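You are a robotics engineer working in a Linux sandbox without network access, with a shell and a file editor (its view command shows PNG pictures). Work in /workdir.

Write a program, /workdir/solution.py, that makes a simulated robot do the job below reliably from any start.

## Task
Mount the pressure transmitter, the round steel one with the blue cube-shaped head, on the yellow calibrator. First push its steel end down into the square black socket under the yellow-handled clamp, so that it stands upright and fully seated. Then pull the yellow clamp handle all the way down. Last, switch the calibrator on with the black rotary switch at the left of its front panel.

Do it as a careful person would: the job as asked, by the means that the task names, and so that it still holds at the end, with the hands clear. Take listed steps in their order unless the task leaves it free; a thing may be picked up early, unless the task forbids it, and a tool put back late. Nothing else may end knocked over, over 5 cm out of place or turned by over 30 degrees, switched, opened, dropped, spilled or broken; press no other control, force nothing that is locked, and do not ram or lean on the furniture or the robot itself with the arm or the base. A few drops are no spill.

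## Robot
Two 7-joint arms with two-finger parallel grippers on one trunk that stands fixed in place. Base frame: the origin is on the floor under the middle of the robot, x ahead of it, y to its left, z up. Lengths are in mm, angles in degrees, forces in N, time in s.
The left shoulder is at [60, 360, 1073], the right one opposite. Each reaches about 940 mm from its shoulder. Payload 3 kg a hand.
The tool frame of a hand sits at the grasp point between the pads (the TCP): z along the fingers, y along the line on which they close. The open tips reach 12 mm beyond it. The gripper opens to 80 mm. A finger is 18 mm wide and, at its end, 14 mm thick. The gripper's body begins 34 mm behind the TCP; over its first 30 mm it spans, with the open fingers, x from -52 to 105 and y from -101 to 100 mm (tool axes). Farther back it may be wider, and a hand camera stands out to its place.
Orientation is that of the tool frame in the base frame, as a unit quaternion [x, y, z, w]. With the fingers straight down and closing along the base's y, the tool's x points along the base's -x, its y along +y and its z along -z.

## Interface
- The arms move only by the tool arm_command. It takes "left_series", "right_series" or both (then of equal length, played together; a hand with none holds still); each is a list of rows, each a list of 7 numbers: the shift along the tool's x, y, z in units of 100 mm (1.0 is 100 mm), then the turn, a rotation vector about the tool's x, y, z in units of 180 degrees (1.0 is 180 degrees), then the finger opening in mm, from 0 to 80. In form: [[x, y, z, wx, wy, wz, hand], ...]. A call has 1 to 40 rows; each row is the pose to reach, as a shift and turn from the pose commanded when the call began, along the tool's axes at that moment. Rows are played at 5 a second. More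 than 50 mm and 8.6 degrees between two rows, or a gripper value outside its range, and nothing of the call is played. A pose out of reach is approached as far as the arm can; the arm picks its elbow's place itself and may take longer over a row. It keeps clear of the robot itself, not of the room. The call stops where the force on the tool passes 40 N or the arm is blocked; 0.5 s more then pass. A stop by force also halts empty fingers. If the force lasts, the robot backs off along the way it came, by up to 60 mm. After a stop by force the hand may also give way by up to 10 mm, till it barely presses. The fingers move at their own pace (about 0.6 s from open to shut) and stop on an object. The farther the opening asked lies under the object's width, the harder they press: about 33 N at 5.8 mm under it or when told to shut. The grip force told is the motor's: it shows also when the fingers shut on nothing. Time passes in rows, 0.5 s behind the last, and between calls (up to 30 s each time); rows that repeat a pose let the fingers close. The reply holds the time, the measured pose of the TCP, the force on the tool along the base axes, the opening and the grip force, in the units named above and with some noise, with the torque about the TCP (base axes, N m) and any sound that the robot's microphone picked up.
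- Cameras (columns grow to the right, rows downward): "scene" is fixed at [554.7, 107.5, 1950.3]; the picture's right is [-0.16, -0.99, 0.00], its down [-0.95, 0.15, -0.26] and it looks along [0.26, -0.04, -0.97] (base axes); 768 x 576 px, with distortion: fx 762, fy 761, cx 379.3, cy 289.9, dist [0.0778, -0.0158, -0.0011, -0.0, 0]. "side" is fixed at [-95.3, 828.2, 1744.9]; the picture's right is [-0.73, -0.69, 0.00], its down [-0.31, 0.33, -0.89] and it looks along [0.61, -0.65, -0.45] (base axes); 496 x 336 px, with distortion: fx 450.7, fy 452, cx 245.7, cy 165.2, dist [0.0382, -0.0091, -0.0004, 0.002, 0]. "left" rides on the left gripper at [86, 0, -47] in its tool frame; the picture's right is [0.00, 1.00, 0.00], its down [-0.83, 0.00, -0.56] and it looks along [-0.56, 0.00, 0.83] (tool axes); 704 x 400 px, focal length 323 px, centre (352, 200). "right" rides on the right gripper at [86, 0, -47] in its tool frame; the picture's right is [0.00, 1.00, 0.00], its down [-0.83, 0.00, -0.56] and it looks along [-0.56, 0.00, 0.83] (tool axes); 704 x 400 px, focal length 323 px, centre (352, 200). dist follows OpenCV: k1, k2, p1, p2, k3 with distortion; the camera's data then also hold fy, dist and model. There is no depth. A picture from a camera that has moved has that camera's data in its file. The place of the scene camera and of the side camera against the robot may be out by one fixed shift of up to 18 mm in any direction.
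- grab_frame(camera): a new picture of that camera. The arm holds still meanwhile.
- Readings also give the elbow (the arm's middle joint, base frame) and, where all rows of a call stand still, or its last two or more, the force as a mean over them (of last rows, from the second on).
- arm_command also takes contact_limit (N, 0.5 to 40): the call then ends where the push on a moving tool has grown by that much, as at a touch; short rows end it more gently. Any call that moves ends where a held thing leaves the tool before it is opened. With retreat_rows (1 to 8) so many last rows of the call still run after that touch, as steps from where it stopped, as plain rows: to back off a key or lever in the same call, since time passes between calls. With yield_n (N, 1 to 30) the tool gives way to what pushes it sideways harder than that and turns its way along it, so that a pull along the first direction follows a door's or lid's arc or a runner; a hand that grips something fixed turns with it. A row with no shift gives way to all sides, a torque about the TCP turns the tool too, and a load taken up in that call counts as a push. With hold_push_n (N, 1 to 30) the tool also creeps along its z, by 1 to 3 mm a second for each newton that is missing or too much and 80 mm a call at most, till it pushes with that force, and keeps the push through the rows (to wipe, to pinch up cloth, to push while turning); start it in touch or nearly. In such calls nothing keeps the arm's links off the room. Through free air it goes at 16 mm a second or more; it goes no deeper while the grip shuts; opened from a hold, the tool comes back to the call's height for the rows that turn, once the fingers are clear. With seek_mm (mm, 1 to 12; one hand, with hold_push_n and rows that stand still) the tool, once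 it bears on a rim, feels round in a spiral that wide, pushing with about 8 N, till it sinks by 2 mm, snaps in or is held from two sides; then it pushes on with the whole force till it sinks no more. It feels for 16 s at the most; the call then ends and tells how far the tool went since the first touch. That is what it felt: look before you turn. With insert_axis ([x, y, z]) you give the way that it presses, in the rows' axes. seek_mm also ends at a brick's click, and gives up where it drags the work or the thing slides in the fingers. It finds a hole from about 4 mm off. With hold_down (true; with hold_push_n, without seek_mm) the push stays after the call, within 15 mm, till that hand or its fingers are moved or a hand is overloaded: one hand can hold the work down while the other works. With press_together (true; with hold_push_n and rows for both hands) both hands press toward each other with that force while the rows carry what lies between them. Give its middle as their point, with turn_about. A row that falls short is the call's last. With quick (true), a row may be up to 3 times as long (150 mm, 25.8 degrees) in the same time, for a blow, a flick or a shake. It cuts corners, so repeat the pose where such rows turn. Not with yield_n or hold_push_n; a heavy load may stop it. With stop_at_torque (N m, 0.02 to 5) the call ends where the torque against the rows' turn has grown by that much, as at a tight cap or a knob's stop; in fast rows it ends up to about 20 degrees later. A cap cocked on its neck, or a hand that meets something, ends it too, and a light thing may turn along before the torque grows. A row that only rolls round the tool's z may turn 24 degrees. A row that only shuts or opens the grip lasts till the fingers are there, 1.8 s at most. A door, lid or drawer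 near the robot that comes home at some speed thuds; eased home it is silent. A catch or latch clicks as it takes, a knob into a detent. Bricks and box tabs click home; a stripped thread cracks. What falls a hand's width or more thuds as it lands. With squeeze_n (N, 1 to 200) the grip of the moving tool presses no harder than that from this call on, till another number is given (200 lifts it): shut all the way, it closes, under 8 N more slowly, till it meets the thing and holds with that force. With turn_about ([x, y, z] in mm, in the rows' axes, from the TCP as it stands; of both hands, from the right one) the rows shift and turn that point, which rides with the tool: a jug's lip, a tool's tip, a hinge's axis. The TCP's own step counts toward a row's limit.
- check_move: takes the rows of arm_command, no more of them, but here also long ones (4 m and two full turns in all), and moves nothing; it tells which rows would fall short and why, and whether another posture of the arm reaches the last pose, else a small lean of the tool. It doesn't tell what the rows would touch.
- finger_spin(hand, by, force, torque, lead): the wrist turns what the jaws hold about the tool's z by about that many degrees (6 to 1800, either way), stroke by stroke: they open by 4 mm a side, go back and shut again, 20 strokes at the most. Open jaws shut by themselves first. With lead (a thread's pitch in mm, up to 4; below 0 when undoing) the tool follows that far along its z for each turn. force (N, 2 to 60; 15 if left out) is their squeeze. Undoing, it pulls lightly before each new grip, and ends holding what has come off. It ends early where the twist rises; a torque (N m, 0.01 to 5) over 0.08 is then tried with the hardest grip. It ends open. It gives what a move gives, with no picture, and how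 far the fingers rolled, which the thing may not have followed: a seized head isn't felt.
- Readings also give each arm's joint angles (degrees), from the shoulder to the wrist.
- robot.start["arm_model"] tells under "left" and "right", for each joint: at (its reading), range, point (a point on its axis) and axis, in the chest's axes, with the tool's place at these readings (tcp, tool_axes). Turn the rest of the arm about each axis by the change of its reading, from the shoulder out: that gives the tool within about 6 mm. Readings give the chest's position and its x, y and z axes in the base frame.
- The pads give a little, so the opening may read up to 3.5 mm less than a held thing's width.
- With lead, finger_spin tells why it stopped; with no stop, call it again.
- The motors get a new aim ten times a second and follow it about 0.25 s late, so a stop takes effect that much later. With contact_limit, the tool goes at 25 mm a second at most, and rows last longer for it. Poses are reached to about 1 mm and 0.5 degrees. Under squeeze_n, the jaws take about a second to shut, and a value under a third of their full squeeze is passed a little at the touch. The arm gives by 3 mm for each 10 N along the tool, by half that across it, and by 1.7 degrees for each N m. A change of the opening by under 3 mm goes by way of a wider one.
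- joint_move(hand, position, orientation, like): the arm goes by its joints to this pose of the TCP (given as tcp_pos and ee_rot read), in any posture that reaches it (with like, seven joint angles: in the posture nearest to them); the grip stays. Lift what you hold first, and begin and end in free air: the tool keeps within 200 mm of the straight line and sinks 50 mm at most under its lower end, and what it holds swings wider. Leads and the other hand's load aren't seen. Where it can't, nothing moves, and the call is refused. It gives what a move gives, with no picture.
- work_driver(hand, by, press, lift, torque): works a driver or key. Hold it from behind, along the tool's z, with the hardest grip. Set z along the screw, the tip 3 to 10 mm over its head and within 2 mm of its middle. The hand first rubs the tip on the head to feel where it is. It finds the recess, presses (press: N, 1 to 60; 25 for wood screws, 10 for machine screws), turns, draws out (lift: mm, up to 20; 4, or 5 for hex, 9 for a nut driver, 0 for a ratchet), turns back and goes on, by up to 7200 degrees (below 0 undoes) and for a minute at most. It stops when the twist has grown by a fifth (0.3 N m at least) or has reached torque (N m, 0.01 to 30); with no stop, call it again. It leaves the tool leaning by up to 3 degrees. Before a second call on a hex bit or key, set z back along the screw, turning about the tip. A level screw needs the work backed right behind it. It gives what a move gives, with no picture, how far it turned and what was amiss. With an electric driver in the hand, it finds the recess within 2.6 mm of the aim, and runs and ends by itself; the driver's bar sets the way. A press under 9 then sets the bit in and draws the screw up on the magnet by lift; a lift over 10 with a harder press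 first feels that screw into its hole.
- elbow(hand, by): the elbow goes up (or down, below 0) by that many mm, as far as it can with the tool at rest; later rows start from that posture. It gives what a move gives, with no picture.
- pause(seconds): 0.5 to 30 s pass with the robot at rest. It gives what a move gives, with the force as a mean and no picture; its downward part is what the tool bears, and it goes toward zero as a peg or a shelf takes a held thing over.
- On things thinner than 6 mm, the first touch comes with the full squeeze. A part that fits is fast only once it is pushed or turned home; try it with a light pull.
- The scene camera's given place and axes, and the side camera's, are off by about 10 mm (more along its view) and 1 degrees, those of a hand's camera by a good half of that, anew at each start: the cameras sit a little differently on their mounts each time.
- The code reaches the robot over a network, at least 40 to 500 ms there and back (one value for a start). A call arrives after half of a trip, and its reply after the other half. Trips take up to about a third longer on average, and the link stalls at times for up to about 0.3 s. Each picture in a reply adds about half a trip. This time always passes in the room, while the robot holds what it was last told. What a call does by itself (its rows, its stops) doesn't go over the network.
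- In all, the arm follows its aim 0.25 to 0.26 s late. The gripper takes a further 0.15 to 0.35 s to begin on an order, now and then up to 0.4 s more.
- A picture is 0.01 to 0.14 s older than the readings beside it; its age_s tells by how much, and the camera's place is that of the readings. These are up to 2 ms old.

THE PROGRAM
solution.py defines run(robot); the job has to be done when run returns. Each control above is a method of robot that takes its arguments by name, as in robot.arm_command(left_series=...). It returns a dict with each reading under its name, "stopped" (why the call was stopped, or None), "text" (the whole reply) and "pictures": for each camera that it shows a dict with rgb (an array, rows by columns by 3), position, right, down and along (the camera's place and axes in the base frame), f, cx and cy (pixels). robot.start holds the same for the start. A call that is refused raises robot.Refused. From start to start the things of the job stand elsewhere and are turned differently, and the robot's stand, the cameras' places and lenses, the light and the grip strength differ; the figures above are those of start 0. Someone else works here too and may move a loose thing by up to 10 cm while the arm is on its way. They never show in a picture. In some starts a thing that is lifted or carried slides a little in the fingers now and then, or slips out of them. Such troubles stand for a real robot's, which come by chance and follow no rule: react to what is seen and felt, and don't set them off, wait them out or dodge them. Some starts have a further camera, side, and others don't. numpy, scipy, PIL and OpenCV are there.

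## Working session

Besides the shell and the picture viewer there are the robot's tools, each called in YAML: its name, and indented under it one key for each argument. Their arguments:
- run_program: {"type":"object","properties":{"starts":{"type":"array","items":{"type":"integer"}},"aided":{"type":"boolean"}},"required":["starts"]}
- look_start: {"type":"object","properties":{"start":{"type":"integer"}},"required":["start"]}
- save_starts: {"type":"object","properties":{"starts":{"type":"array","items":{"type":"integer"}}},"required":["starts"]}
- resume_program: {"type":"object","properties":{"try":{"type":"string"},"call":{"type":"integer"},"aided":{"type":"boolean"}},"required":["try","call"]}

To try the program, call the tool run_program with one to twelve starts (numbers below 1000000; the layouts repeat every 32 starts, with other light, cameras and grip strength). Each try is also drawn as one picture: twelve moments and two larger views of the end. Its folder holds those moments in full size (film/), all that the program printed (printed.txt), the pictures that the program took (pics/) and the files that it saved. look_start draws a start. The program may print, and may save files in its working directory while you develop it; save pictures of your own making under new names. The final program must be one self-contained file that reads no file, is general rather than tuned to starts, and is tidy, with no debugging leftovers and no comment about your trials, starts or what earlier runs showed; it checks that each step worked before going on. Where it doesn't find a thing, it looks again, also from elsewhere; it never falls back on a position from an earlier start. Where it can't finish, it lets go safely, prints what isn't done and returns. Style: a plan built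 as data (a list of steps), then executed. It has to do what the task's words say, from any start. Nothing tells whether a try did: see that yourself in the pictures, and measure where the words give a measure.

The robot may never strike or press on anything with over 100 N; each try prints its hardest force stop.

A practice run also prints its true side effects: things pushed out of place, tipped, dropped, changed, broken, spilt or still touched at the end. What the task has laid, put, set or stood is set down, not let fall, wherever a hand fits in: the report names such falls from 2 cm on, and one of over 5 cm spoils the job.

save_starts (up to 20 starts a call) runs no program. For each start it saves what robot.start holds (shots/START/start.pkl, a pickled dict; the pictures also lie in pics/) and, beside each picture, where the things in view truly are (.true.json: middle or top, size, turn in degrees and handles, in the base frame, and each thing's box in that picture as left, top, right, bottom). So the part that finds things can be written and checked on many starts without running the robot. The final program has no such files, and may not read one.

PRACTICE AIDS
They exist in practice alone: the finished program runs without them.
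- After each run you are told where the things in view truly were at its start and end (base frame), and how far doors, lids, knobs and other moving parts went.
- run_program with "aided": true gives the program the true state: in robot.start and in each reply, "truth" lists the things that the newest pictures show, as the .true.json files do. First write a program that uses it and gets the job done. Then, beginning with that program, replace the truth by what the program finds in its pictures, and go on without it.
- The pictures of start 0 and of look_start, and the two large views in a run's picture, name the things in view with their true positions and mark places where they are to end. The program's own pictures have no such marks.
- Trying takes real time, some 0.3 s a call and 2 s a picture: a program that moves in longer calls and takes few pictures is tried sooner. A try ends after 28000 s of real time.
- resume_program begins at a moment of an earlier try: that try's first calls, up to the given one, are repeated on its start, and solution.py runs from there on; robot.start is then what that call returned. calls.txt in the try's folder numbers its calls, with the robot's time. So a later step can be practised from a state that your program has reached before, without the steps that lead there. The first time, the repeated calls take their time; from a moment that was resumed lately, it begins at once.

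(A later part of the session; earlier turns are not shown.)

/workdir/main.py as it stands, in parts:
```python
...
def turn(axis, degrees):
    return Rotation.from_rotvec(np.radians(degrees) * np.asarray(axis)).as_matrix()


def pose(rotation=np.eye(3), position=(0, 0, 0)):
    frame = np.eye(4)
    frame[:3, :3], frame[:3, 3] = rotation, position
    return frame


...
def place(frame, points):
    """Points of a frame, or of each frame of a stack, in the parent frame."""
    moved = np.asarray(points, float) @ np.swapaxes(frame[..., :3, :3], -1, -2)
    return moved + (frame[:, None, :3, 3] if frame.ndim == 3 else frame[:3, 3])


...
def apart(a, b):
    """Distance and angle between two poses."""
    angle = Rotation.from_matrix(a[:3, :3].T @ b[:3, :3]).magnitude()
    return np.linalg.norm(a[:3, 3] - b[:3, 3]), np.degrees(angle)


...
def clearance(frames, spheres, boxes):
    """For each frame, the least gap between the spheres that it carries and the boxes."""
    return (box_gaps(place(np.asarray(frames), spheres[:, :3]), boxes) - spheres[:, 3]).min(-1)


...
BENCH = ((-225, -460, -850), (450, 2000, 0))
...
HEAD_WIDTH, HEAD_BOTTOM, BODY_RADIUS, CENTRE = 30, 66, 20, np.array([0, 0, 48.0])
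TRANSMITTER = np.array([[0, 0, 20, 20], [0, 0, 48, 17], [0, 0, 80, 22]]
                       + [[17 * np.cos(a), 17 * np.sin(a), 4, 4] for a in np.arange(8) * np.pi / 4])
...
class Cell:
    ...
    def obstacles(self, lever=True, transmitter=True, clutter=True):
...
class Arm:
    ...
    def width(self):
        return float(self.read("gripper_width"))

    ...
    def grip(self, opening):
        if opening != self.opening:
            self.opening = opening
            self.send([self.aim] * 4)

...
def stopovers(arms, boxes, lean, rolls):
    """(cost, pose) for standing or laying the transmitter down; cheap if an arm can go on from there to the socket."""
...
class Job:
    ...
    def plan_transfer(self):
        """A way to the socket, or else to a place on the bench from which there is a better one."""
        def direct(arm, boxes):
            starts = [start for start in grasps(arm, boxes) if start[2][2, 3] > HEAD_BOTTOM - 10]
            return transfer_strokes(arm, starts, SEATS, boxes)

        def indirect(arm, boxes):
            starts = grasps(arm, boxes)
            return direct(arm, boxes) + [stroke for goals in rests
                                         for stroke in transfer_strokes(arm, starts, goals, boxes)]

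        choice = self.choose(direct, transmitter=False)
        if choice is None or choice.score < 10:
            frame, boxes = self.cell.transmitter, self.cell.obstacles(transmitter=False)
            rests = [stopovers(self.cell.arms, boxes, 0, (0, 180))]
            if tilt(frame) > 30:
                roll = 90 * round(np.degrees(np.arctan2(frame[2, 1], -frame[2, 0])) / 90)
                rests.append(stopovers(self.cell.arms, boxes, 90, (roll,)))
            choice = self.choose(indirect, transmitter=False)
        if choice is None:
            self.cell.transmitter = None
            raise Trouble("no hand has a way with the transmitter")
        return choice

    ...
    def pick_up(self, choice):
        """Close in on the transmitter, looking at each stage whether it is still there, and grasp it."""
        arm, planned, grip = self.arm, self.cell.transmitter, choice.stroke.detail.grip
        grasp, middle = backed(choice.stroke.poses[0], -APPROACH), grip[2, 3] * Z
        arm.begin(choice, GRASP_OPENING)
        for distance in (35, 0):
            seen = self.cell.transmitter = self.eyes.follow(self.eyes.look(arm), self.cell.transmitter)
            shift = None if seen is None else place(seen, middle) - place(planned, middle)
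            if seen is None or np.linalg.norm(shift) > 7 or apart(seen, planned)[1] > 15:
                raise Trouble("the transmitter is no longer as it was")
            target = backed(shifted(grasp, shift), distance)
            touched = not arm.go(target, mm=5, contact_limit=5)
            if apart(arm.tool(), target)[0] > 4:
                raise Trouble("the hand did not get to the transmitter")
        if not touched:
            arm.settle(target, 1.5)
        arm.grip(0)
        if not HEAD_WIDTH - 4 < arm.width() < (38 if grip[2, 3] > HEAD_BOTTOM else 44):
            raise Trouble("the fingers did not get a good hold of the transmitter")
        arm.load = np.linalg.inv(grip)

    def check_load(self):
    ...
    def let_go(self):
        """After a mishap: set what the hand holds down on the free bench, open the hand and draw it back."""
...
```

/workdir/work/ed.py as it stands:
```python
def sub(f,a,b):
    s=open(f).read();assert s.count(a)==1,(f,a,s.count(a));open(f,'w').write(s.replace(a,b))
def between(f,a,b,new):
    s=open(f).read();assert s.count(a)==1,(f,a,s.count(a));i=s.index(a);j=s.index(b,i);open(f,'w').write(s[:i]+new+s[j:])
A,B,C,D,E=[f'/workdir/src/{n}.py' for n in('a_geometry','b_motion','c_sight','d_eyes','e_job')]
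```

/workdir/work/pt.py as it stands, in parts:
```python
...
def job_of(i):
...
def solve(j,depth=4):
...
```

```bash
cd /workdir && cat > work/pf.py <<'EOF'
from pt import *
def case(seed):
    rnd=np.random.default_rng(seed);i=int(rnd.integers(32));j=job_of(i);c=j.cell;src=c.transmitter[:3,3]
    B=[b for b in c.obstacles(transmitter=False) if b is not BENCH]
    while True:
        p=src*rnd.uniform(0,1)+np.r_[rnd.normal(0,50,2),0]
        f=pose(turn(Z,rnd.uniform(0,360))@turn(Y,90)@turn(Z,90*rnd.integers(4)+rnd.uniform(-20,20)),(*p[:2],20))@pose(position=-CENTRE)
        if clearance([f],TRANSMITTER,B)[0]>0 and p[0]>-205: break
    c.transmitter=f;return i,j
if __name__=='__main__':
  for seed in map(int,sys.argv[1:]):
    i,j=case(seed);f=j.cell.transmitter
    out,ok=solve(j);print(seed,i,place(f,CENTRE)[:2],'head',round(np.degrees(np.arctan2(f[1,2],f[0,2]))),' | '.join(out),'' if ok else 'FAIL',flush=True)
EOF
export OMP_NUM_THREADS=1; (python work/pf.py $(seq 0 19) > work/o1.txt 2>&1 & python work/pf.py $(seq 20 39) > work/o2.txt 2>&1; wait); cat work/o1.txt work/o2.txt
```

```text
0 27 [  61. -140.] head -23 NO WAY 2s FAIL
1 15 [-53.  68.] head 10 NO WAY 6s FAIL
2 26 [-58. 103.] head -132 l sc 15 gap 9 cost 17 grip p42 h91 -> SEAT 2s 
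3 25 [-53. 114.] head -65 r sc 9 gap 10 cost 22 grip p75 h84 -> SEAT 10s 
4 23 [-14. 105.] head -141 l sc 10 gap 10 cost 23 grip p42 h91 -> SEAT 14s 
5 21 [-122.   98.] head 19 r sc 3 gap 12 cost 31 grip p90 h44 -> [-150.  150.   20.] t90 14s | l sc 10 gap 12 cost 16 grip p55 h84 -> SEAT 16s 
6 14 [-114.   54.] head -117 l sc 19 gap 10 cost 11 grip p48 h87 -> SEAT 3s 
7 30 [-189. -163.] head 108 r sc 22 gap 17 cost 17 grip p48 h90 -> SEAT 6s 
8 23 [-38. 110.] head 172 l sc 12 gap 7 cost 17 grip p42 h85 -> SEAT 4s 
9 13 [  75. -152.] head 157 NO WAY 16s FAIL
10 24 [13. 86.] head -16 r sc -2 gap 8 cost 32 grip p110 h79 -> [-150.  150.   20.] t90 3s | r sc 27 gap 15 cost 11 grip p48 h87 -> SEAT 2s 
11 4 [-142.  116.] head -76 l sc 15 gap 10 cost 18 grip p48 h87 -> SEAT 3s 
12 19 [ -14. -148.] head -167 l sc 13 gap 14 cost 19 grip p42 h91 -> SEAT 4s 
13 28 [ -62. -102.] head -162 l sc 19 gap 16 cost 14 grip p48 h90 -> SEAT 2s 
14 4 [-152.  -73.] head -129 r sc 19 gap 16 cost 19 grip p48 h90 -> SEAT 4s 
15 29 [-129. -143.] head -154 r sc 21 gap 14 cost 15 grip p48 h87 -> SEAT 2s 
16 17 [-113.   47.] head -97 l sc -1 gap 14 cost 31 grip p90 h82 -> [-150.   50.   20.] t90 6s | l sc 24 gap 15 cost 13 grip p55 h87 -> SEAT 2s 
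17 23 [-122.   17.] head 6 l sc 10 gap 16 cost 28 grip p90 h82 -> [-150.  100.   48.] t0 9s | l sc 25 gap 8 cost 4 grip p42 h84 -> SEAT 2s 
18 28 [-59. -76.] head -11 l sc -15 gap 6 cost 36 grip p110 h43 -> [-150.    0.   20.] t90 6s | l sc -6 gap 12 cost 27 grip p42 h85 -> [-150.    0.   20.] t90 9s | l sc -6 gap 12 cost 27 grip p42 h85 -> [-150.    0.   20.] t90 9s | l sc -6 gap 12 cost 27 grip p42 h85 -> [-150.    0.   20.] t90 9s FAIL
19 18 [-164.  -33.] head 112 l sc 10 gap 8 cost 18 grip p48 h87 -> SEAT 14s 
20 28 [-93. -69.] head -69 l sc 12 gap 8 cost 20 grip p42 h91 -> [-150.  100.   48.] t0 8s | l sc 17 gap 8 cost 8 grip p42 h84 -> SEAT 2s 
21 9 [-139.   -8.] head -117 l sc 12 gap 10 cost 19 grip p55 h87 -> SEAT 2s 
22 24 [ 24. 123.] head -73 r sc 3 gap 13 cost 32 grip p90 h44 -> [-150.  150.   20.] t90 4s | r sc 27 gap 15 cost 11 grip p48 h87 -> SEAT 2s 
23 1 [-113.  -46.] head -125 r sc 4 gap 9 cost 23 grip p62 h88 -> [-150.    0.   48.] t0 7s | l sc 34 gap 17 cost 3 grip p55 h84 -> SEAT 4s 
24 12 [-97.  94.] head -122 r sc 19 gap 11 cost 13 grip p42 h88 -> SEAT 2s 
25 16 [ -27. -114.] head 1 NO WAY 2s FAIL
26 27 [ -83. -138.] head 87 r sc 19 gap 8 cost 11 grip p42 h85 -> SEAT 2s 
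27 0 [-24. 130.] head 167 l sc 13 gap 12 cost 21 grip p48 h90 -> SEAT 2s 
28 21 [-131.   58.] head 18 l sc 11 gap 11 cost 20 grip p62 h86 -> SEAT 2s 
29 29 [-180. -113.] head 67 r sc 17 gap 14 cost 20 grip p48 h87 -> SEAT 3s 
30 3 [-135.   22.] head -78 l sc 11 gap 10 cost 17 grip p75 h83 -> SEAT 2s 
31 17 [-150.   -4.] head 150 l sc 13 gap 16 cost 25 grip p48 h90 -> SEAT 2s 
32 28 [-101. -131.] head 165 l sc 16 gap 11 cost 17 grip p42 h85 -> [-150.    0.   48.] t0 9s | l sc 28 gap 17 cost 12 grip p35 h84 -> [-150.   50.   48.] t0 7s | l sc 15 gap 8 cost 7 grip p42 h84 -> SEAT 2s 
33 28 [-67.  70.] head -174 l sc -7 gap 11 cost 32 grip p75 h83 -> [-150.    0.   20.] t90 10s | l sc 4 gap 12 cost 23 grip p42 h85 -> [-150.    0.   48.] t0 9s | l sc 24 gap 14 cost 5 grip p48 h84 -> SEAT 2s 
34 2 [-111.  -29.] head 0 l sc 3 gap 17 cost 37 grip p90 h82 -> [-150.  150.   20.] t90 8s | l sc 5 gap 8 cost 19 grip p62 h84 -> SEAT 14s 
35 3 [-95.  59.] head -67 l sc 1 gap 9 cost 29 grip p90 h82 -> SEAT 6s 
36 12 [-33. 157.] head 101 r sc 12 gap 10 cost 21 grip p55 h89 -> SEAT 2s 
37 5 [-88.  85.] head 115 r sc 23 gap 14 cost 14 grip p62 h86 -> SEAT 4s 
38 7 [  73. -116.] head 174 l sc 7 gap 11 cost 17 grip p42 h91 -> SEAT 9s 
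39 31 [ -29. -150.] head -151 r sc 18 gap 9 cost 13 grip p42 h91 -> SEAT 2s 
```

```bash
cd /workdir && PYTHONPATH=work python - <<'EOF'
from ed import *
sub(E,'''        if not HEAD_WIDTH - 4 < arm.width() < (38 if grip[2, 3] > HEAD_BOTTOM else 44):
''','''        if not HEAD_WIDTH - 4 < arm.width() < (38 if grip[2, 3] > HEAD_BOTTOM else 44):
            self.let_go()
            self.cell.transmitter = None
''')
sub(E,'''                rests.append(stopovers(self.cell.arms, boxes, 90, (roll,)))
''','''                rests.append(stopovers(self.cell.arms, boxes, 90, (roll,)))
            rests = [[(cost, rest) for cost, rest in goals if apart(rest, frame)[0] > 25] for goals in rests]
''')
EOF
python -c "import build" && cat solution.py && cat show.py
```

```text
import sys,traceback; sys.path.insert(0,'/workdir')
from devrun import run
import sys,glob,re
# show.py RUN[:start] ... : the mounting part of the logs, briefly
full='-a' in sys.argv
for a in sys.argv[1:]:
  if a[0]=='-': continue
  n,_,st=a.partition(':')
  for d in sorted(glob.glob(f'/workdir/runs/{n}_start{st or "*"}')):
    print('#####',d.split('/')[-1])
    for l in open(d+'/printed.txt'):
        l=re.sub(r' M \[[^]]*\]| q \[[^]]*\]|np.float64|the force on the tool changed by as much.*| \[\]$','',l.rstrip());l=re.sub(r' +',' ',l).replace('[ ','[')
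        if 'choose pull_clamp' in l and not full: break
        if 'register True' in l or l.startswith('---') or ('-b' in sys.argv and re.match(r'[lr] ',l) and 'stopped' not in l and 'heard' not in l): continue
        print(l[:330])
```

run_program:
  starts: [104,107,111,113,115,116,118,120]
  aided: true

```text
start 104: the program ran to its end; ended at 414 s after 203 calls; force stops 0; side effects: none; picture: runs/017_start104/film.png
truly, at the start (base frame, mm): pressure transmitter middle [652.0, -84.0, 898.0], turned -93.0 degrees; transmitter port top [700.0, -170.0, 862.0], turned -90.0 degrees; transmitter clamp middle [770.0, -170.0, 1100.0], turned to 85.0 degrees (shut 0.0, open 85.0); loop calibrator power switch middle [829.0, -95.0, 895.0], turned to -0.0 degrees (shut 0.0, open 70.0); register clamp head middle [743.0, 170.0, 1020.0], slid to -0.0 (shut 0.0, open 9.0); register clamp middle [780.0, 170.0, 1050.0], turned to 85.0 degrees (shut 0.0, open 85.0)
truly, at the end (base frame, mm): pressure transmitter middle [700.0, -185.0, 900.0], turned -162.0 degrees; transmitter port top [700.0, -170.0, 862.0], turned -90.0 degrees; transmitter clamp middle [770.0, -170.0, 1100.0], turned to 85.0 degrees (shut 0.0, open 85.0); loop calibrator power switch middle [829.0, -95.0, 895.0], turned to -0.0 degrees (shut 0.0, open 70.0)
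truly, parts that move: transmitter clamp turns from 0 (shut) to 85 (open) degrees: 85 at the start, 85 to 85 on the way, 85 at the end; loop calibrator power switch turns from 0 (shut) to 70 (open) degrees: -0 at the start, -0 to -0 on the way, -0 at the end; register clamp head slides from 0 (shut) to 9 (open) mm: -0 at the start, -0 to -0 on the way, -0 at the end; register clamp turns from 0 (shut) to 85 (open) degrees: 85 at the start, 85 to 85 on the way, 85 at the end; transmitter clamp head slides from 0 (shut) to 9 (open) mm: -0 at the start, -0 to -0 on the way, -0 at the end; loop pressure dial turns from 0 (shut) to 180 (open) degrees: -0 at the start, -0 to -0 on the way, -0 at the end; logger read button slides from 0 (shut) to 4 (open) mm: -0 at the start, -0 to -0 on the way, -0 at the end; register run button slides from 0 (shut) to 4 (open) mm: -0 at the start, -0 to -0 on the way, -0 at the end
ter
Not done: seat the transmitter in the socket
--------------------------------------------------------------------------------------------------------------------------------------------------------------------------------------------------------------------------------------------------------------------------------------------------------------------------------------------------------------------------------------------------------------------------------------------------------------------------------------------------------------------------------------------------------------------------------------------------------------------------------------------------------------------------------------------------------------------------------------------------------------------------------------------------------------------------------------------------------------------------------------------------------------------------------------------------------------------------------------------------------------------------------------------------------------------------------------------------------------------------------------------------------------------------------------------------------------------------------------------------------------------------------------------------------------------------------------------------------------------------------------------------------------------------------------------------------------------------------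------------------------------------------------------------------------------------------------------------------------------------------------------------------------------------------------------------------------------------------------------------------------------------------------------------------------------------------------------------------------------------------------------------------------------------------------------------------------------------------------------------------------------------------------------------------------------------------------------------------------------------------------------------------------------------------------------------------------------------------------------------------------------------------------------------------------------------------------------------------------------------------------------------------------------------------------------------------------------------------------------------------------------------------------------------------

start 107: the program ran to its end; ended at 180 s after 91 calls; force stops 0; side effects: none; picture: runs/017_start107/film.png
truly, at the start (base frame, mm): pressure transmitter middle [658.0, -250.0, 898.0], turned -86.0 degrees; transmitter port top [700.0, -170.0, 862.0], turned -90.0 degrees; transmitter clamp middle [770.0, -170.0, 1100.0], turned to 85.0 degrees (shut 0.0, open 85.0); loop calibrator power switch middle [829.0, -95.0, 895.0], turned to -0.0 degrees (shut 0.0, open 70.0); register clamp head middle [743.0, 170.0, 1020.0], slid to -0.0 (shut 0.0, open 9.0); register clamp middle [780.0, 170.0, 1050.0], turned to 85.0 degrees (shut 0.0, open 85.0); transmitter clamp head middle [736.0, -170.0, 1070.0], slid to -0.0 (shut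 0.0, open 9.0)
truly, at the end (base frame, mm): pressure transmitter middle [700.0, -170.0, 910.0], turned -61.0 degrees; transmitter port top [700.0, -170.0, 862.0], turned -90.0 degrees; transmitter clamp middle [770.0, -170.0, 1100.0], turned to 85.0 degrees (shut 0.0, open 85.0); loop calibrator power switch middle [829.0, -95.0, 895.0], turned to -0.0 degrees (shut 0.0, open 70.0); transmitter clamp head middle [736.0, -170.0, 1070.0], slid to -0.0 (shut 0.0, open 9.0); loop pressure dial middle [827.0, -238.0, 900.0], turned to -0.0 degrees (shut 0.0, open 180.0); data logger middle [560.0, -445.0, 890.0], turned -95.0 degrees; meter register middle [557.0, 70.0, 873.0], turned -98.0 degrees; gas card drawer middle [715.0, -350.0, 708.0], slid to 0.0 (shut 0.0, open 420.0); register run button middle [834.0, 65.0, 900.0], slid to -0.0 (shut 0.0, open 4.0); logger read button middle [774.0, -530.0, 890.0], slid to -0.0 (shut 0.0, open 4.0); register drive spindle middle [742.0, 140.0, 884.0], slid to 0.0 (shut -1.0, open 17.0); register clamp head middle [743.0, 170.0, 1020.0], slid to -0.0 (shut 0.0, open 9.0); data logger middle [580.0, -585.0, 890.0], turned -75.0 degrees; register clamp middle [780.0, 170.0, 1050.0], turned to 85.0 degrees (shut 0.0, open 85.0); change gear drawer middle [715.0, -350.0, 579.0], slid to 0.0 (shut 0.0, open 420.0)
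truly, parts that move: transmitter clamp turns from 0 (shut) to 85 (open) degrees: 85 at the start, 85 to 85 on the way, 85 at the end; loop calibrator power switch turns from 0 (shut) to 70 (open) degrees: -0 at the start, -0 to -0 on the way, -0 at the end; register clamp head slides from 0 (shut) to 9 (open) mm: -0 at the start, -0 to -0 on the way, -0 at the end; register clamp turns from 0 (shut) to 85 (open) degrees: 85 at the start, 85 to 85 on the way, 85 at the end; transmitter clamp head slides from 0 (shut) to 9 (open) mm: -0 at the start, -0 to -0 on the way, -0 at the end; loop pressure dial turns from 0 (shut) to 180 (open) degrees: -0 at the start, -0 to -0 on the way, -0 at the end; logger read button slides from 0 (shut) to 4 (open) mm: -0 at the start, -0 to -0 on the way, -0 at the end; register run button slides from 0 (shut) to 4 (open) mm: -0 at the start, -0 to -0 on the way, -0 at the end
is seated and clamped, and the calibrator is on.
--------------------------------------------------------------------------------------------------------------------------------------------------------------------------------------------------------------------------------------------------------------------------------------------------------------------------------------------------------------------------------------------------------------------------------------------------------------------------------------------------------------------------------------------------------------------------------------------------------------------------------------------------------------------------------------------------------------------------------------------------------------------------------------------------------------------------------------------------------------------------------------------------------------------------------------------------------------------------------------------------------------------------------------------------------------------------------------------------------------------------------------------------------------------------------------------------------------------------------------------------------------------------------------------------------------------------------------------------------------------------------------------------------------------------------------------------------------------------------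------------------------------------------------------------------------------------------------------------------------------------------------------------------------------------------------------------------------------------------------------------------------------------------------------------------------------------------------------------------------------------------------------------------------------------------------------------------------------------------------------------------------------------------------------------------------------------------------------------------------------------------------------------------------------------------------------------------------------------------------------------------------------------------------------------------------------------------------------------------------------------------------------------------------------------------------------------------------------------------------------------------------------------------------------------------

start 111: the program ran to its end; ended at 206 s after 106 calls; force stops 0; side effects: none; picture: runs/017_start111/film.png
truly, at the start (base frame, mm): pressure transmitter middle [644.0, 205.0, 898.0], turned 174.0 degrees; transmitter port top [757.0, 233.0, 862.0], turned -45.0 degrees; transmitter clamp middle [806.0, 283.0, 1100.0], turned to 85.0 degrees (shut 0.0, open 85.0); loop calibrator power switch middle [795.0, 377.0, 895.0], turned to -0.0 degrees (shut 0.0, open 70.0)
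truly, at the end (base frame, mm): pressure transmitter middle [757.0, 235.0, 910.0], turned -45.0 degrees; transmitter port top [757.0, 233.0, 862.0], turned -45.0 degrees; transmitter clamp middle [806.0, 283.0, 1100.0], turned to 85.0 degrees (shut 0.0, open 85.0); loop calibrator power switch middle [795.0, 377.0, 895.0], turned to -0.0 degrees (shut 0.0, open 70.0); transmitter clamp head middle [782.0, 259.0, 1070.0], slid to -0.0 (shut 0.0, open 9.0); loop pressure dial middle [895.0, 275.0, 900.0], turned to -0.0 degrees (shut 0.0, open 180.0); meter register middle [486.0, 301.0, 873.0], turned -53.0 degrees; register run button middle [685.0, 494.0, 900.0], slid to -0.0 (shut 0.0, open 4.0); register drive spindle middle [567.0, 482.0, 884.0], slid to 0.0 (shut -1.0, open 17.0); data logger middle [880.0, -89.0, 890.0], turned -50.0 degrees; gas card drawer middle [895.0, 117.0, 708.0], slid to 0.0 (shut 0.0, open 420.0); register clamp head middle [547.0, 504.0, 1020.0], slid to -0.0 (shut 0.0, open 9.0); register clamp middle [573.0, 530.0, 1050.0], turned to 85.0 degrees (shut 0.0, open 85.0); logger read button middle [1063.0, 31.0, 890.0], slid to -0.0 (shut 0.0, open 4.0); meter register middle [383.0, 411.0, 873.0], turned -39.0 degrees
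truly, parts that move: transmitter clamp turns from 0 (shut) to 85 (open) degrees: 85 at the start, 85 to 85 on the way, 85 at the end; loop calibrator power switch turns from 0 (shut) to 70 (open) degrees: -0 at the start, -0 to -0 on the way, -0 at the end; transmitter clamp head slides from 0 (shut) to 9 (open) mm: -0 at the start, -0 to -0 on the way, -0 at the end; register clamp turns from 0 (shut) to 85 (open) degrees: 85 at the start, 85 to 85 on the way, 85 at the end; register clamp head slides from 0 (shut) to 9 (open) mm: -0 at the start, -0 to -0 on the way, -0 at the end; loop pressure dial turns from 0 (shut) to 180 (open) degrees: -0 at the start, -0 to -0 on the way, -0 at the end; register drive spindle slides from -1 (shut) to 17 (open) mm: 0 at the start, 0 to 0 on the way, 0 at the end; register run button slides from 0 (shut) to 4 (open) mm: -0 at the start, -0 to -0 on the way, -0 at the end
is seated and clamped, and the calibrator is on.
------------------------------------------------------------------------------------------------------------------------------------------------------------------------------------------------------------------------------------------------------------------------------------------------------------------------------------------------------------------------------------------------------------------------------------------------------------------------------------------------------------------------------------------------------------------------------------------------------------------------------------------------------------------------------------------------------------------------------------------------------------------------------------------------------------------------------------------------------------------------------------------------------------------------------------------------------------------------------------------------------------------------------------------------------------------------------------------------------------------------------------------------------------------------------------------------------------------------------------------------------------------------------------------------------------------------------------------------------------------------------------------------------------------------------------------------------------------------------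--------------------------------------------------------------------------------------------------------------------------------------------------------------------------------------------------------------------------------------------------------------------------------------------------------------------------------------------------------------------------------------------------------------------------------------------------------------------------------------------------------------------------------------------------------------------------------------------------------------------------------------------------------------------------------------------------------------------------------------------------------------------------------------------------------------------------------------------------------------------------------------------------------------------------------------------------------------------------------------------------------------------------------------------------------------------

start 113: the program ran to its end; ended at 402 s after 218 calls; force stops 0; side effects: none; picture: runs/017_start113/film.png
truly, at the start (base frame, mm): pressure transmitter middle [840.0, 49.0, 898.0], turned -127.0 degrees; transmitter port top [898.0, 92.0, 862.0], turned -45.0 degrees; transmitter clamp middle [948.0, 141.0, 1100.0], turned to 85.0 degrees (shut 0.0, open 85.0); loop calibrator power switch middle [936.0, 236.0, 895.0], turned to -0.0 degrees (shut 0.0, open 70.0); coil test contact head middle [548.0, 562.0, 1062.0], slid to -0.0 (shut 0.0, open 9.0); coil test contact middle [572.0, 586.0, 1082.0], turned to 85.0 degrees (shut 0.0, open 85.0); register clamp middle [714.0, 389.0, 1050.0], turned to 85.0 degrees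 (shut 0.0, open 85.0); register clamp head middle [688.0, 363.0, 1020.0], slid to -0.0 (shut 0.0, open 9.0)
truly, at the end (base frame, mm): pressure transmitter middle [909.0, 103.0, 909.0], turned -77.0 degrees; transmitter port top [898.0, 92.0, 862.0], turned -45.0 degrees; transmitter clamp middle [948.0, 141.0, 1100.0], turned to 85.0 degrees (shut 0.0, open 85.0); loop calibrator power switch middle [936.0, 236.0, 895.0], turned to -0.0 degrees (shut 0.0, open 70.0); coil test contact head middle [548.0, 562.0, 1062.0], slid to -0.0 (shut 0.0, open 9.0); coil test contact middle [572.0, 586.0, 1082.0], turned to 85.0 degrees (shut 0.0, open 85.0)
truly, parts that move: transmitter clamp turns from 0 (shut) to 85 (open) degrees: 85 at the start, 85 to 85 on the way, 85 at the end; loop calibrator power switch turns from 0 (shut) to 70 (open) degrees: -0 at the start, -0 to -0 on the way, -0 at the end; coil test contact head slides from 0 (shut) to 9 (open) mm: -0 at the start, -0 to -0 on the way, -0 at the end; coil test contact turns from 0 (shut) to 85 (open) degrees: 85 at the start, 85 to 85 on the way, 85 at the end; register clamp turns from 0 (shut) to 85 (open) degrees: 85 at the start, 85 to 85 on the way, 85 at the end; register clamp head slides from 0 (shut) to 9 (open) mm: -0 at the start, -0 to -0 on the way, -0 at the end; transmitter clamp head slides from 0 (shut) to 9 (open) mm: -0 at the start, -0 to -0 on the way, -0 at the end; register drive spindle slides from -1 (shut) to 17 (open) mm: 0 at the start, 0 to 0 on the way, 0 at the end
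ter
Not done: seat the transmitter in the socket
-----------------------------------------------------------------------------------------------------------------------------------------------------------------------------------------------------------------------------------------------------------------------------------------------------------------------------------------------------------------------------------------------------------------------------------------------------------------------------------------------------------------------------------------------------------------------------------------------------------------------------------------------------------------------------------------------------------------------------------------------------------------------------------------------------------------------------------------------------------------------------------------------------------------------------------------------------------------------------------------------------------------------------------------------------------------------------------------------------------------------------------------------------------------------------------------------------------------------------------------------------------------------------------------------------------------------------------------------------------------------------------------------------------------------------------------------------------------------------------------------------------------------------------------------------------------------------------------------------------------------------------------------------------------------------------------------------------------------------------------------------------------------------------------------------------------------------------------------------------------------------------------------------------------------------------------------------------------------------------------------------------------------------------------------------------------------------------------------------------------------------------------------------------------------------------------------------------------------------------------------------------------------------------------------------------------------------------------------------------------------------------------------------------------------------------------------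---------------------------------------------------------------------------------------------------

start 115: the program ran to its end; ended at 148 s after 80 calls; force stops 0; side effects: none; picture: runs/017_start115/film.png
truly, at the start (base frame, mm): pressure transmitter middle [741.0, 260.0, 898.0], turned 69.0 degrees; transmitter port top [686.0, 304.0, 862.0], turned -45.0 degrees; transmitter clamp middle [735.0, 354.0, 1100.0], turned to 85.0 degrees (shut 0.0, open 85.0); loop calibrator power switch middle [724.0, 448.0, 895.0], turned to -0.0 degrees (shut 0.0, open 70.0); register clamp middle [502.0, 601.0, 1050.0], turned to 85.0 degrees (shut 0.0, open 85.0); register clamp head middle [476.0, 575.0, 1020.0], slid to -0.0 (shut 0.0, open 9.0); transmitter clamp head middle [711.0, 330.0, 1070.0], slid to -0.0 (shut 0.0, open 9.0)
truly, at the end (base frame, mm): pressure transmitter middle [685.0, 304.0, 910.0], turned 150.0 degrees; transmitter port top [686.0, 304.0, 862.0], turned -45.0 degrees; transmitter clamp middle [735.0, 354.0, 1100.0], turned to 85.0 degrees (shut 0.0, open 85.0); loop calibrator power switch middle [724.0, 448.0, 895.0], turned to -0.0 degrees (shut 0.0, open 70.0); transmitter clamp head middle [711.0, 330.0, 1070.0], slid to -0.0 (shut 0.0, open 9.0); loop pressure dial middle [824.0, 346.0, 900.0], turned to -0.0 degrees (shut 0.0, open 180.0); meter register middle [415.0, 372.0, 873.0], turned -53.0 degrees; register run button middle [614.0, 565.0, 900.0], slid to -0.0 (shut 0.0, open 4.0); register clamp head middle [476.0, 575.0, 1020.0], slid to -0.0 (shut 0.0, open 9.0); data logger middle [713.0, 78.0, 890.0], turned -50.0 degrees; register clamp middle [502.0, 601.0, 1050.0], turned to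 85.0 degrees (shut 0.0, open 85.0); gas card drawer middle [824.0, 188.0, 708.0], slid to 0.0 (shut 0.0, open 420.0); data logger middle [827.0, -6.0, 890.0], turned -30.0 degrees; logger read button middle [992.0, 101.0, 890.0], slid to -0.0 (shut 0.0, open 4.0)
truly, parts that move: transmitter clamp turns from 0 (shut) to 85 (open) degrees: 85 at the start, 85 to 85 on the way, 85 at the end; loop calibrator power switch turns from 0 (shut) to 70 (open) degrees: -0 at the start, -0 to -0 on the way, -0 at the end; register clamp turns from 0 (shut) to 85 (open) degrees: 85 at the start, 85 to 85 on the way, 85 at the end; register clamp head slides from 0 (shut) to 9 (open) mm: -0 at the start, -0 to -0 on the way, -0 at the end; transmitter clamp head slides from 0 (shut) to 9 (open) mm: -0 at the start, -0 to -0 on the way, -0 at the end; loop pressure dial turns from 0 (shut) to 180 (open) degrees: -0 at the start, -0 to -0 on the way, -0 at the end; register run button slides from 0 (shut) to 4 (open) mm: -0 at the start, -0 to -0 on the way, -0 at the end; register drive spindle slides from -1 (shut) to 17 (open) mm: 0 at the start, 0 to 0 on the way, 0 at the end
is seated and clamped, and the calibrator is on.
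------------------------------------------------------------------------------------------------------------------------------------------------------------------------------------------------------------------------------------------------------------------------------------------------------------------------------------------------------------------------------------------------------------------------------------------------------------------------------------------------------------------------------------------------------------------------------------------------------------------------------------------------------------------------------------------------------------------------------------------------------------------------------------------------------------------------------------------------------------------------------------------------------------------------------------------------------------------------------------------------------------------------------------------------------------------------------------------------------------------------------------------------------------------------------------------------------------------------------------------------------------------------------------------------------------------------------------------------------------------------------------------------------------------------------------------------------------------------------------------------------------------------------------------------------------------------------------------------------------------------------------------------------------------------------------------------------------------------------------------------------------------------------------------------------------------------------------------------------------------------------------------------------------------------------------------------------------------------------------------------------------------------------------------------------------------------------------------------------------------------------------------------------------------------------------------------------------------------------------------------------------------------------------------------------------------------------------------------------------------------------------------------------------------------------------------------------------------------------------------------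--------------------------------------------------

start 116: the program ran to its end; ended at 545 s after 292 calls; force stops 0; side effects: none; picture: runs/017_start116/film.png
truly, at the start (base frame, mm): pressure transmitter middle [711.0, -268.0, 898.0], turned -34.0 degrees; transmitter port top [700.0, -420.0, 862.0], turned -90.0 degrees; transmitter clamp middle [770.0, -420.0, 1100.0], turned to 85.0 degrees (shut 0.0, open 85.0); loop calibrator power switch middle [829.0, -345.0, 895.0], turned to -0.0 degrees (shut 0.0, open 70.0)
truly, at the end (base frame, mm): pressure transmitter middle [546.0, -365.0, 869.0], turned -30.0 degrees; transmitter port top [700.0, -420.0, 862.0], turned -90.0 degrees; transmitter clamp middle [770.0, -420.0, 1100.0], turned to 85.0 degrees (shut 0.0, open 85.0); loop calibrator power switch middle [829.0, -345.0, 895.0], turned to -0.0 degrees (shut 0.0, open 70.0); transmitter clamp head middle [736.0, -420.0, 1070.0], slid to -0.0 (shut 0.0, open 9.0); data logger middle [560.0, -599.0, 890.0], turned -95.0 degrees; meter register middle [557.0, -180.0, 873.0], turned -98.0 degrees; data logger middle [580.0, -739.0, 890.0], turned -75.0 degrees; loop pressure dial middle [827.0, -488.0, 900.0], turned to -0.0 degrees (shut 0.0, open 180.0); register clamp head middle [743.0, -80.0, 1020.0], slid to -0.0 (shut 0.0, open 9.0); gas card drawer middle [715.0, -600.0, 708.0], slid to 0.0 (shut 0.0, open 420.0); register drive spindle middle [742.0, -110.0, 884.0], slid to 0.0 (shut -1.0, open 17.0)
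truly, parts that move: transmitter clamp turns from 0 (shut) to 85 (open) degrees: 85 at the start, 85 to 85 on the way, 85 at the end; loop calibrator power switch turns from 0 (shut) to 70 (open) degrees: -0 at the start, -0 to -0 on the way, -0 at the end; transmitter clamp head slides from 0 (shut) to 9 (open) mm: -0 at the start, -0 to -0 on the way, -0 at the end; loop pressure dial turns from 0 (shut) to 180 (open) degrees: -0 at the start, -0 to -0 on the way, -0 at the end; register clamp head slides from 0 (shut) to 9 (open) mm: -0 at the start, -0 to -0 on the way, -0 at the end; register clamp turns from 0 (shut) to 85 (open) degrees: 85 at the start, 85 to 85 on the way, 85 at the end; register drive spindle slides from -1 (shut) to 17 (open) mm: 0 at the start, 0 to 0 on the way, 0 at the end; register run button slides from 0 (shut) to 4 (open) mm: -0 at the start, -0 to -0 on the way, -0 at the end
 []
Not done: seat the transmitter in the socket
------------------------------------------------------------------------------------------------------------------------------------------------------------------------------------------------------------------------------------------------------------------------------------------------------------------------------------------------------------------------------------------------------------------------------------------------------------------------------------------------------------------------------------------------------------------------------------------------------------------------------------------------------------------------------------------------------------------------------------------------------------------------------------------------------------------------------------------------------------------------------------------------------------------------------------------------------------------------------------------------------------------------------------------------------------------------------------------------------------------------------------------------------------------------------------------------------------------------------------------------------------------------------------------------------------------------------------------------------------------------------------------------------------------------------------------------------------------------------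--------------------------------------------------------------------------------------------------------------------------------------------------------------------------------------------------------------------------------------------------------------------------------------------------------------------------------------------------------------------------------------------------------------------------------------------------------------------------------------------------------------------------------------------------------------------------------------------------------------------------------------------------------------------------------------------------------------------------------------------------------------------------------------------------------------------------------------------------------------------------------------------------------------------------------------------------------------------------------------------------------------------------------------------------------------------

start 118: the program ran to its end; ended at 692 s after 269 calls; force stops 0; side effects: none; picture: runs/017_start118/film.png
truly, at the start (base frame, mm): pressure transmitter middle [438.0, 455.0, 898.0], turned 21.0 degrees; transmitter port top [721.0, 269.0, 862.0], turned -45.0 degrees; transmitter clamp middle [771.0, 318.0, 1100.0], turned to 85.0 degrees (shut 0.0, open 85.0); loop calibrator power switch middle [759.0, 413.0, 895.0], turned to -0.0 degrees (shut 0.0, open 70.0); register clamp middle [537.0, 566.0, 1050.0], turned to 85.0 degrees (shut 0.0, open 85.0); register clamp head middle [511.0, 539.0, 1020.0], slid to -0.0 (shut 0.0, open 9.0)
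truly, at the end (base frame, mm): pressure transmitter middle [773.0, 220.0, 884.0], turned 149.0 degrees; transmitter port top [721.0, 269.0, 862.0], turned -45.0 degrees; transmitter clamp middle [771.0, 318.0, 1100.0], turned to 85.0 degrees (shut 0.0, open 85.0); loop calibrator power switch middle [759.0, 413.0, 895.0], turned to -0.0 degrees (shut 0.0, open 70.0); register clamp middle [537.0, 566.0, 1050.0], turned to 85.0 degrees (shut 0.0, open 85.0); register clamp head middle [511.0, 539.0, 1020.0], slid to -0.0 (shut 0.0, open 9.0); coil test contact head middle [371.0, 738.0, 1062.0], slid to -0.0 (shut 0.0, open 9.0); coil test contact middle [395.0, 763.0, 1082.0], turned to 85.0 degrees (shut 0.0, open 85.0)
truly, parts that move: transmitter clamp turns from 0 (shut) to 85 (open) degrees: 85 at the start, 85 to 85 on the way, 85 at the end; loop calibrator power switch turns from 0 (shut) to 70 (open) degrees: -0 at the start, -0 to -0 on the way, -0 at the end; register clamp turns from 0 (shut) to 85 (open) degrees: 85 at the start, 85 to 85 on the way, 85 at the end; register clamp head slides from 0 (shut) to 9 (open) mm: -0 at the start, -0 to -0 on the way, -0 at the end; transmitter clamp head slides from 0 (shut) to 9 (open) mm: -0 at the start, -0 to -0 on the way, -0 at the end; loop pressure dial turns from 0 (shut) to 180 (open) degrees: -0 at the start, -0 to -0 on the way, -0 at the end; register drive spindle slides from -1 (shut) to 17 (open) mm: 0 at the start, 0 to 0 on the way, 0 at the end; register run button slides from 0 (shut) to 4 (open) mm: -0 at the start, -0 to -0 on the way, -0 at the end
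ter
Not done: seat the transmitter in the socket
-----------------------------------------------------------------------------------------------------------------------------------------------------------------------------------------------------------------------------------------------------------------------------------------------------------------------------------------------------------------------------------------------------------------------------------------------------------------------------------------------------------------------------------------------------------------------------------------------------------------------------------------------------------------------------------------------------------------------------------------------------------------------------------------------------------------------------------------------------------------------------------------------------------------------------------------------------------------------------------------------------------------------------------------------------------------------------------------------------------------------------------------------------------------------------------------------------------------------------------------------------------------------------------------------------------------------------------------------------------------------------------------------------------------------------------------------------------------------------------------------------------------------------------------------------------------------------------------------------------------------------------------------------------------------------------------------------------------------------------------------------------------------------------------------------------------------------------------------------------------------------------------------------------------------------------------------------------------------------------------------------------------------------------------------------------------------------------------------------------------------------------------------------------------------------------------------------------------------------------------------------------------------------------------------------------------------------------------------------------------------------------------------------------------------------------------------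---------------------------------------------------------------------------------------------------

start 120: the program ran to its end; ended at 111 s after 56 calls; force stops 0; side effects: none; picture: runs/017_start120/film.png
truly, at the start (base frame, mm): pressure transmitter middle [656.0, -279.0, 898.0], turned -6.0 degrees; transmitter port top [700.0, -370.0, 862.0], turned -90.0 degrees; transmitter clamp middle [770.0, -370.0, 1100.0], turned to 85.0 degrees (shut 0.0, open 85.0); loop calibrator power switch middle [829.0, -295.0, 895.0], turned to -0.0 degrees (shut 0.0, open 70.0)
truly, at the end (base frame, mm): pressure transmitter middle [700.0, -369.0, 910.0], turned -1.0 degrees; transmitter port top [700.0, -370.0, 862.0], turned -90.0 degrees; transmitter clamp middle [770.0, -370.0, 1100.0], turned to 85.0 degrees (shut 0.0, open 85.0); loop calibrator power switch middle [829.0, -295.0, 895.0], turned to -0.0 degrees (shut 0.0, open 70.0); transmitter clamp head middle [736.0, -370.0, 1070.0], slid to -0.0 (shut 0.0, open 9.0); data logger middle [560.0, -423.0, 890.0], turned -95.0 degrees; loop pressure dial middle [827.0, -438.0, 900.0], turned to -0.0 degrees (shut 0.0, open 180.0); data logger middle [580.0, -563.0, 890.0], turned -75.0 degrees; meter register middle [557.0, -130.0, 873.0], turned -98.0 degrees; register run button middle [834.0, -135.0, 900.0], slid to -0.0 (shut 0.0, open 4.0); gas card drawer middle [715.0, -550.0, 708.0], slid to 0.0 (shut 0.0, open 420.0); register drive spindle middle [742.0, -60.0, 884.0], slid to 0.0 (shut -1.0, open 17.0); register clamp head middle [743.0, -30.0, 1020.0], slid to -0.0 (shut 0.0, open 9.0); register clamp middle [780.0, -30.0, 1050.0], turned to 85.0 degrees (shut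 0.0, open 85.0); logger read button middle [774.0, -730.0, 890.0], slid to -0.0 (shut 0.0, open 4.0); meter register middle [562.0, 20.0, 873.0], turned -84.0 degrees
truly, parts that move: transmitter clamp turns from 0 (shut) to 85 (open) degrees: 85 at the start, 85 to 85 on the way, 85 at the end; loop calibrator power switch turns from 0 (shut) to 70 (open) degrees: -0 at the start, -0 to -0 on the way, -0 at the end; transmitter clamp head slides from 0 (shut) to 9 (open) mm: -0 at the start, -0 to -0 on the way, -0 at the end; loop pressure dial turns from 0 (shut) to 180 (open) degrees: -0 at the start, -0 to -0 on the way, -0 at the end; register clamp head slides from 0 (shut) to 9 (open) mm: -0 at the start, -0 to -0 on the way, -0 at the end; register clamp turns from 0 (shut) to 85 (open) degrees: 85 at the start, 85 to 85 on the way, 85 at the end; register run button slides from 0 (shut) to 4 (open) mm: -0 at the start, -0 to -0 on the way, -0 at the end; register drive spindle slides from -1 (shut) to 17 (open) mm: 0 at the start, 0 to 0 on the way, 0 at the end
is seated and clamped, and the calibrator is on.
------------------------------------------------------------------------------------------------------------------------------------------------------------------------------------------------------------------------------------------------------------------------------------------------------------------------------------------------------------------------------------------------------------------------------------------------------------------------------------------------------------------------------------------------------------------------------------------------------------------------------------------------------------------------------------------------------------------------------------------------------------------------------------------------------------------------------------------------------------------------------------------------------------------------------------------------------------------------------------------------------------------------------------------------------------------------------------------------------------------------------------------------------------------------------------------------------------------------------------------------------------------------------------------------------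--------------------------------------------------------------------------------------------------------------------------------------------------------------------------------------------------------------------------------------------------------------------------------------------------------------------------------------------------------------------------------------------------------------------------------------------------------------------------------------------------------------------------------------------------------------------------------------------------------------------------------------------------------------------------------------------------------------------------------------------------------------------------------------------------------------------------------------------------------------------------------------------------------------------------------------------------------------------------------------------------------------------------------------------------------------------------------------------------------------------------------------------------------------------------------------------------------------------------------------------
```

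```bash
cd /workdir && python show.py 017:104 -b | head -30; python show.py 017:113 -b | head -48
```

```text
##### 017_start104
 [5] search [-47.6 86.5 0.4] tilt 0.0 yaw 177 | true centre [-49. 85.2 50.8] tilt 0 yaw 177 ERR [1.4 1.2 -2.4]
 [7] search [-48. 86.4 0.8] tilt 0.0 yaw 177 | true centre [-48.6 85.5 50.5] tilt 0 yaw 177 ERR [0.7 0.8 -1.7]
 [7] clutter [[-217, 138, -201, 154, 60], [-161, 194, -121, 306, 60], [-161, 346, -113, 490, 60], [-137, -238, -105, -190, 82], [127, -430, 199, -406, 100], [-161, 194, -137, 266, 82], [-161, 346, -137, 410, 84], [-137, -238, -105, -190, 100], [127, -430, 199, -406, 100]]
 choose plan_transfer ('right', (36.1), 17.0, 2.3)
 [8] follow [-46.9 86.2 1.3] tilt 0.0 yaw 177 | true centre [-48.7 85.7 49.6] tilt 0 yaw 177 ERR [1.9 0.5 -0.4]
 [9] follow [-47.2 86.2 1.3] tilt 0.1 yaw 176 | true centre [-48.8 85.7 49.4] tilt 0 yaw 177 ERR [1.7 0.5 -0.1]
 [10] held [-49.4 87.1 48.4] tilt 0.3 yaw 176 | true centre [-49.7 86.7 96.2] tilt 0 yaw 177 ERR [0.4 0.2 0.2]
INJECTED DROP at [-25.4 42.7 47.8]
seat the transmitter in the socket: the transmitter has slipped out of the fingers
 choose plan_transfer ('right', (34.7), 17.0, 5.9)
 [12] follow NONE | true centre [-0.5 -15.6 51.1] tilt 90 yaw 108
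seat the transmitter in the socket: the transmitter is no longer as it was
 [15] search [-14.4 30.1 50.4] tilt 90.0 yaw -162 | true centre [-0.5 -15.6 51.4] tilt 90 yaw 108 ERR [0.8 0. -1. ]
 [17] search [-14.7 30.1 51.2] tilt 90.2 yaw -162 | true centre [-0.5 -15.6 51.5] tilt 90 yaw 108 ERR [0.5 0.1 -0.5]
 [17] clutter [[-169, 186, -121, 306, 60], [-161, 354, -105, 458, 60], [-137, -238, -105, -190, 80], [111, -430, 199, -406, 100], [183, 466, 199, 482, 80], [-161, 194, -145, 218, 70], [-161, 362, -137, 410, 80], [-153, 234, -137, 266, 70], [-137, -230, -105, -190, 100], [111, -430, 199, -406, 100]]
 choose plan_transfer None
 choose plan_transfer None
seat the transmitter in the socket: no hand has a way with the transmitter
 [20] search [-14.5 30.1 50.5] tilt 89.6 yaw -162 | true centre [-0.7 -15.6 51.6] tilt 90 yaw 108 ERR [0.7 -0.1 -0.8]
 [22] search [-14.7 30.1 51.3] tilt 90.2 yaw -162 | true centre [-0.5 -15.7 51.6] tilt 90 yaw 108 ERR [0.5 0.1 -0.5]
 [22] clutter [[-169, 186, -121, 306, 60], [-161, 354, -105, 466, 60], [-137, -214, -113, -190, 90], [127, -430, 199, -406, 100], [183, 466, 199, 482, 80], [-161, 194, -145, 218, 70], [-161, 354, -129, 410, 80], [-153, 234, -137, 266, 70], [-137, -214, -113, -190, 100], [127, -430, 199, -406, 100]]
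 choose plan_transfer None
 choose plan_transfer None
seat the transmitter in the socket: no hand has a way with the transmitter
 [25] search [-14.4 30. 50.3] tilt 89.5 yaw -162 | true centre [-0.6 -15.7 51.8] tilt 90 yaw 108 ERR [0.8 0. -1.2]
 [27] search [-14.7 30.1 51.1] tilt 90.1 yaw -162 | true centre [-0.5 -15.7 51.8] tilt 90 yaw 108 ERR [0.6 0.1 -0.8]
 [27] clutter [[-169, 186, -121, 306, 60], [-161, 362, -105, 458, 60], [-137, -214, -113, -190, 90], [-121, -238, -105, -222, 68], [127, -430, 199, -406, 100], [-161, 194, -145, 210, 70], [-161, 362, -137, 410, 80], [-153, 234, -137, 266, 76], [-137, -214, -113, -190, 100], [127, -430, 199, -406, 100]]
 choose plan_transfer None
 choose plan_transfer None
##### 017_start113
 [5] search [-70.2 10.2 -0.3] tilt 0.0 yaw 97 | true centre [-72. 10.8 48.6] tilt 0 yaw 98 ERR [1.8 -0.5 -0.9]
 [7] search [-70.7 10.8 0.5] tilt 0.1 yaw 100 | true centre [-71.7 11. 48.5] tilt 0 yaw 98 ERR [1.1 -0.2 0. ]
 [7] clutter [[-201, -414, -185, -358, 72], [-161, 194, -121, 298, 60], [-153, 346, -113, 394, 60], [87, -430, 103, -414, 60], [111, -430, 151, -406, 60], [183, -430, 199, -406, 60], [-201, -398, -185, -358, 100], [-161, 202, -137, 274, 92], [-153, 346, -129, 378, 100]]
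 choose plan_transfer ('left', (30.2), 16.2, 7.7)
 [8] follow [-70.4 8.9 0.7] tilt 0.0 yaw 97 | true centre [-71.9 10.9 48.2] tilt 0 yaw 98 ERR [1.5 -2. 0.4]
 [9] follow [-70.8 9.6 1.2] tilt 0.0 yaw 97 | true centre [-72. 11. 48.2] tilt 0 yaw 98 ERR [1.1 -1.4 1. ]
 [10] held [-70.7 11.3 48.1] tilt 0.1 yaw 114 | true centre [-70.4 10.9 94.1] tilt 1 yaw 115 ERR [-0.3 0.3 2. ]
INJECTED DROP at [-15.2 2.5 46.7]
 [11] register False left rig err [0.4 -0.1 -0.1] 0.15
seat the transmitter in the socket: the transmitter has slipped out of the fingers
 choose plan_transfer ('left', (34.4), 17.0, 5.7)
 [12] follow NONE | true centre [15.1 0.1 59.3] tilt 48 yaw 148
seat the transmitter in the socket: the transmitter is no longer as it was
 [15] search [-16. -1.1 25. ] tilt 44.7 yaw -68 | true centre [15. 0.1 59.5] tilt 48 yaw 148 ERR [2.7 -0.1 -0.3]
 [17] search [-20.5 -2.2 28.9] tilt 50.2 yaw 126 | true centre [14.9 0.4 59.5] tilt 48 yaw 148 ERR [1.5 -1.3 0.1]
 [17] clutter [[-201, -390, -185, -358, 100], [-161, 202, -121, 298, 60], [-145, 362, -113, 386, 60], [87, -430, 103, -406, 60], [111, -430, 199, -406, 60], [-201, -390, -185, -358, 100], [-161, 210, -137, 282, 100], [-145, 362, -129, 378, 88]]
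 choose plan_transfer None
 choose plan_transfer None
seat the transmitter in the socket: no hand has a way with the transmitter
 [20] search [-16.4 -1.6 25.4] tilt 45.1 yaw 129 | true centre [15. 0.4 59.6] tilt 48 yaw 148 ERR [2.6 -0.5 -0.3]
 [22] search [-19.6 -1.1 28.1] tilt 48.5 yaw 127 | true centre [15. 0.3 59.5] tilt 48 yaw 148 ERR [1.4 -0.6 0.5]
 [22] clutter [[-201, -390, -185, -358, 100], [-161, 194, -121, 298, 60], [-145, 362, -113, 394, 60], [87, -422, 103, -406, 60], [111, -430, 199, -406, 60], [-201, -390, -185, -358, 100], [-161, 210, -137, 282, 100], [-145, 362, -129, 378, 88]]
 choose plan_transfer None
 choose plan_transfer None
seat the transmitter in the socket: no hand has a way with the transmitter
 [25] search [-15.8 -0.8 25.1] tilt 44.5 yaw 119 | true centre [14.9 0.3 59.5] tilt 48 yaw 148 ERR [3. -0.3 -0.2]
 [27] search [-19.8 -0.5 28.3] tilt 48.9 yaw 126 | true centre [14.8 0.1 59.7] tilt 48 yaw 148 ERR [1.6 -0.4 0.2]
 [27] clutter [[-201, -382, -185, -358, 100], [-161, 202, -121, 298, 60], [-153, 346, -113, 386, 60], [87, -430, 103, -406, 60], [111, -430, 199, -406, 60], [-201, -382, -185, -358, 100], [-161, 210, -137, 282, 100], [-153, 346, -129, 370, 96]]
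 choose plan_transfer None
 choose plan_transfer None
seat the transmitter in the socket: no hand has a way with the transmitter
 [30] search [-17. -1.3 26.2] tilt 45.7 yaw 129 | true centre [14.8 0.2 59.7] tilt 48 yaw 148 ERR [2.5 -0.1 0. ]
 [32] search [-19.7 -1.3 28.4] tilt 48.6 yaw 126 | true centre [15. 0.3 59.6] tilt 48 yaw 148 ERR [1.3 -0.5 0.5]
 [32] clutter [[-201, -390, -185, -358, 100], [-161, 202, -121, 298, 60], [-153, 346, -113, 386, 60], [87, -430, 199, -406, 60], [-201, -390, -185, -358, 100], [-161, 210, -137, 282, 100], [-153, 346, -129, 378, 94]]
 choose plan_transfer None
 choose plan_transfer None
seat the transmitter in the socket: no hand has a way with the transmitter
 [35] search [-17.3 -1. 26.6] tilt 45.9 yaw 128 | true centre [14.8 0.3 59.6] tilt 48 yaw 148 ERR [2.3 -0.1 0.4]
 [37] search [-19.5 -0.4 27.9] tilt 48.7 yaw 126 | true centre [14.6 0.4 59.5] tilt 48 yaw 148 ERR [2. -0.6 0.1]
 [37] clutter [[-201, -390, -185, -358, 100], [-161, 202, -121, 298, 60], [-153, 346, -113, 386, 60], [87, -422, 103, -406, 60], [111, -430, 199, -406, 60], [-201, -390, -185, -358, 100], [-161, 210, -137, 282, 100], [-153, 346, -129, 378, 100]]
 choose plan_transfer None
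 choose plan_transfer None
seat the transmitter in the socket: no hand has a way with the transmitter
 [40] search [-15.4 -1.6 24.2] tilt 44.0 yaw 130 | true centre [14.6 0.3 59.6] tilt 48 yaw 148 ERR [3.3 -0.4 -0.9]
 [42] search [-19.5 -1.5 28.5] tilt 48.5 yaw 126 | true centre [14.8 0.4 59.6] tilt 48 yaw 148 ERR [1.6 -0.7 0.7]
 [42] clutter [[-201, -390, -185, -358, 100], [-161, 202, -121, 298, 60], [-153, 346, -113, 386, 60], [87, -422, 103, -406, 60], [111, -430, 199, -406, 60], [-201, -390, -185, -358, 100], [-161, 210, -137, 282, 100], [-153, 346, -129, 378, 100]]
 choose plan_transfer None
```

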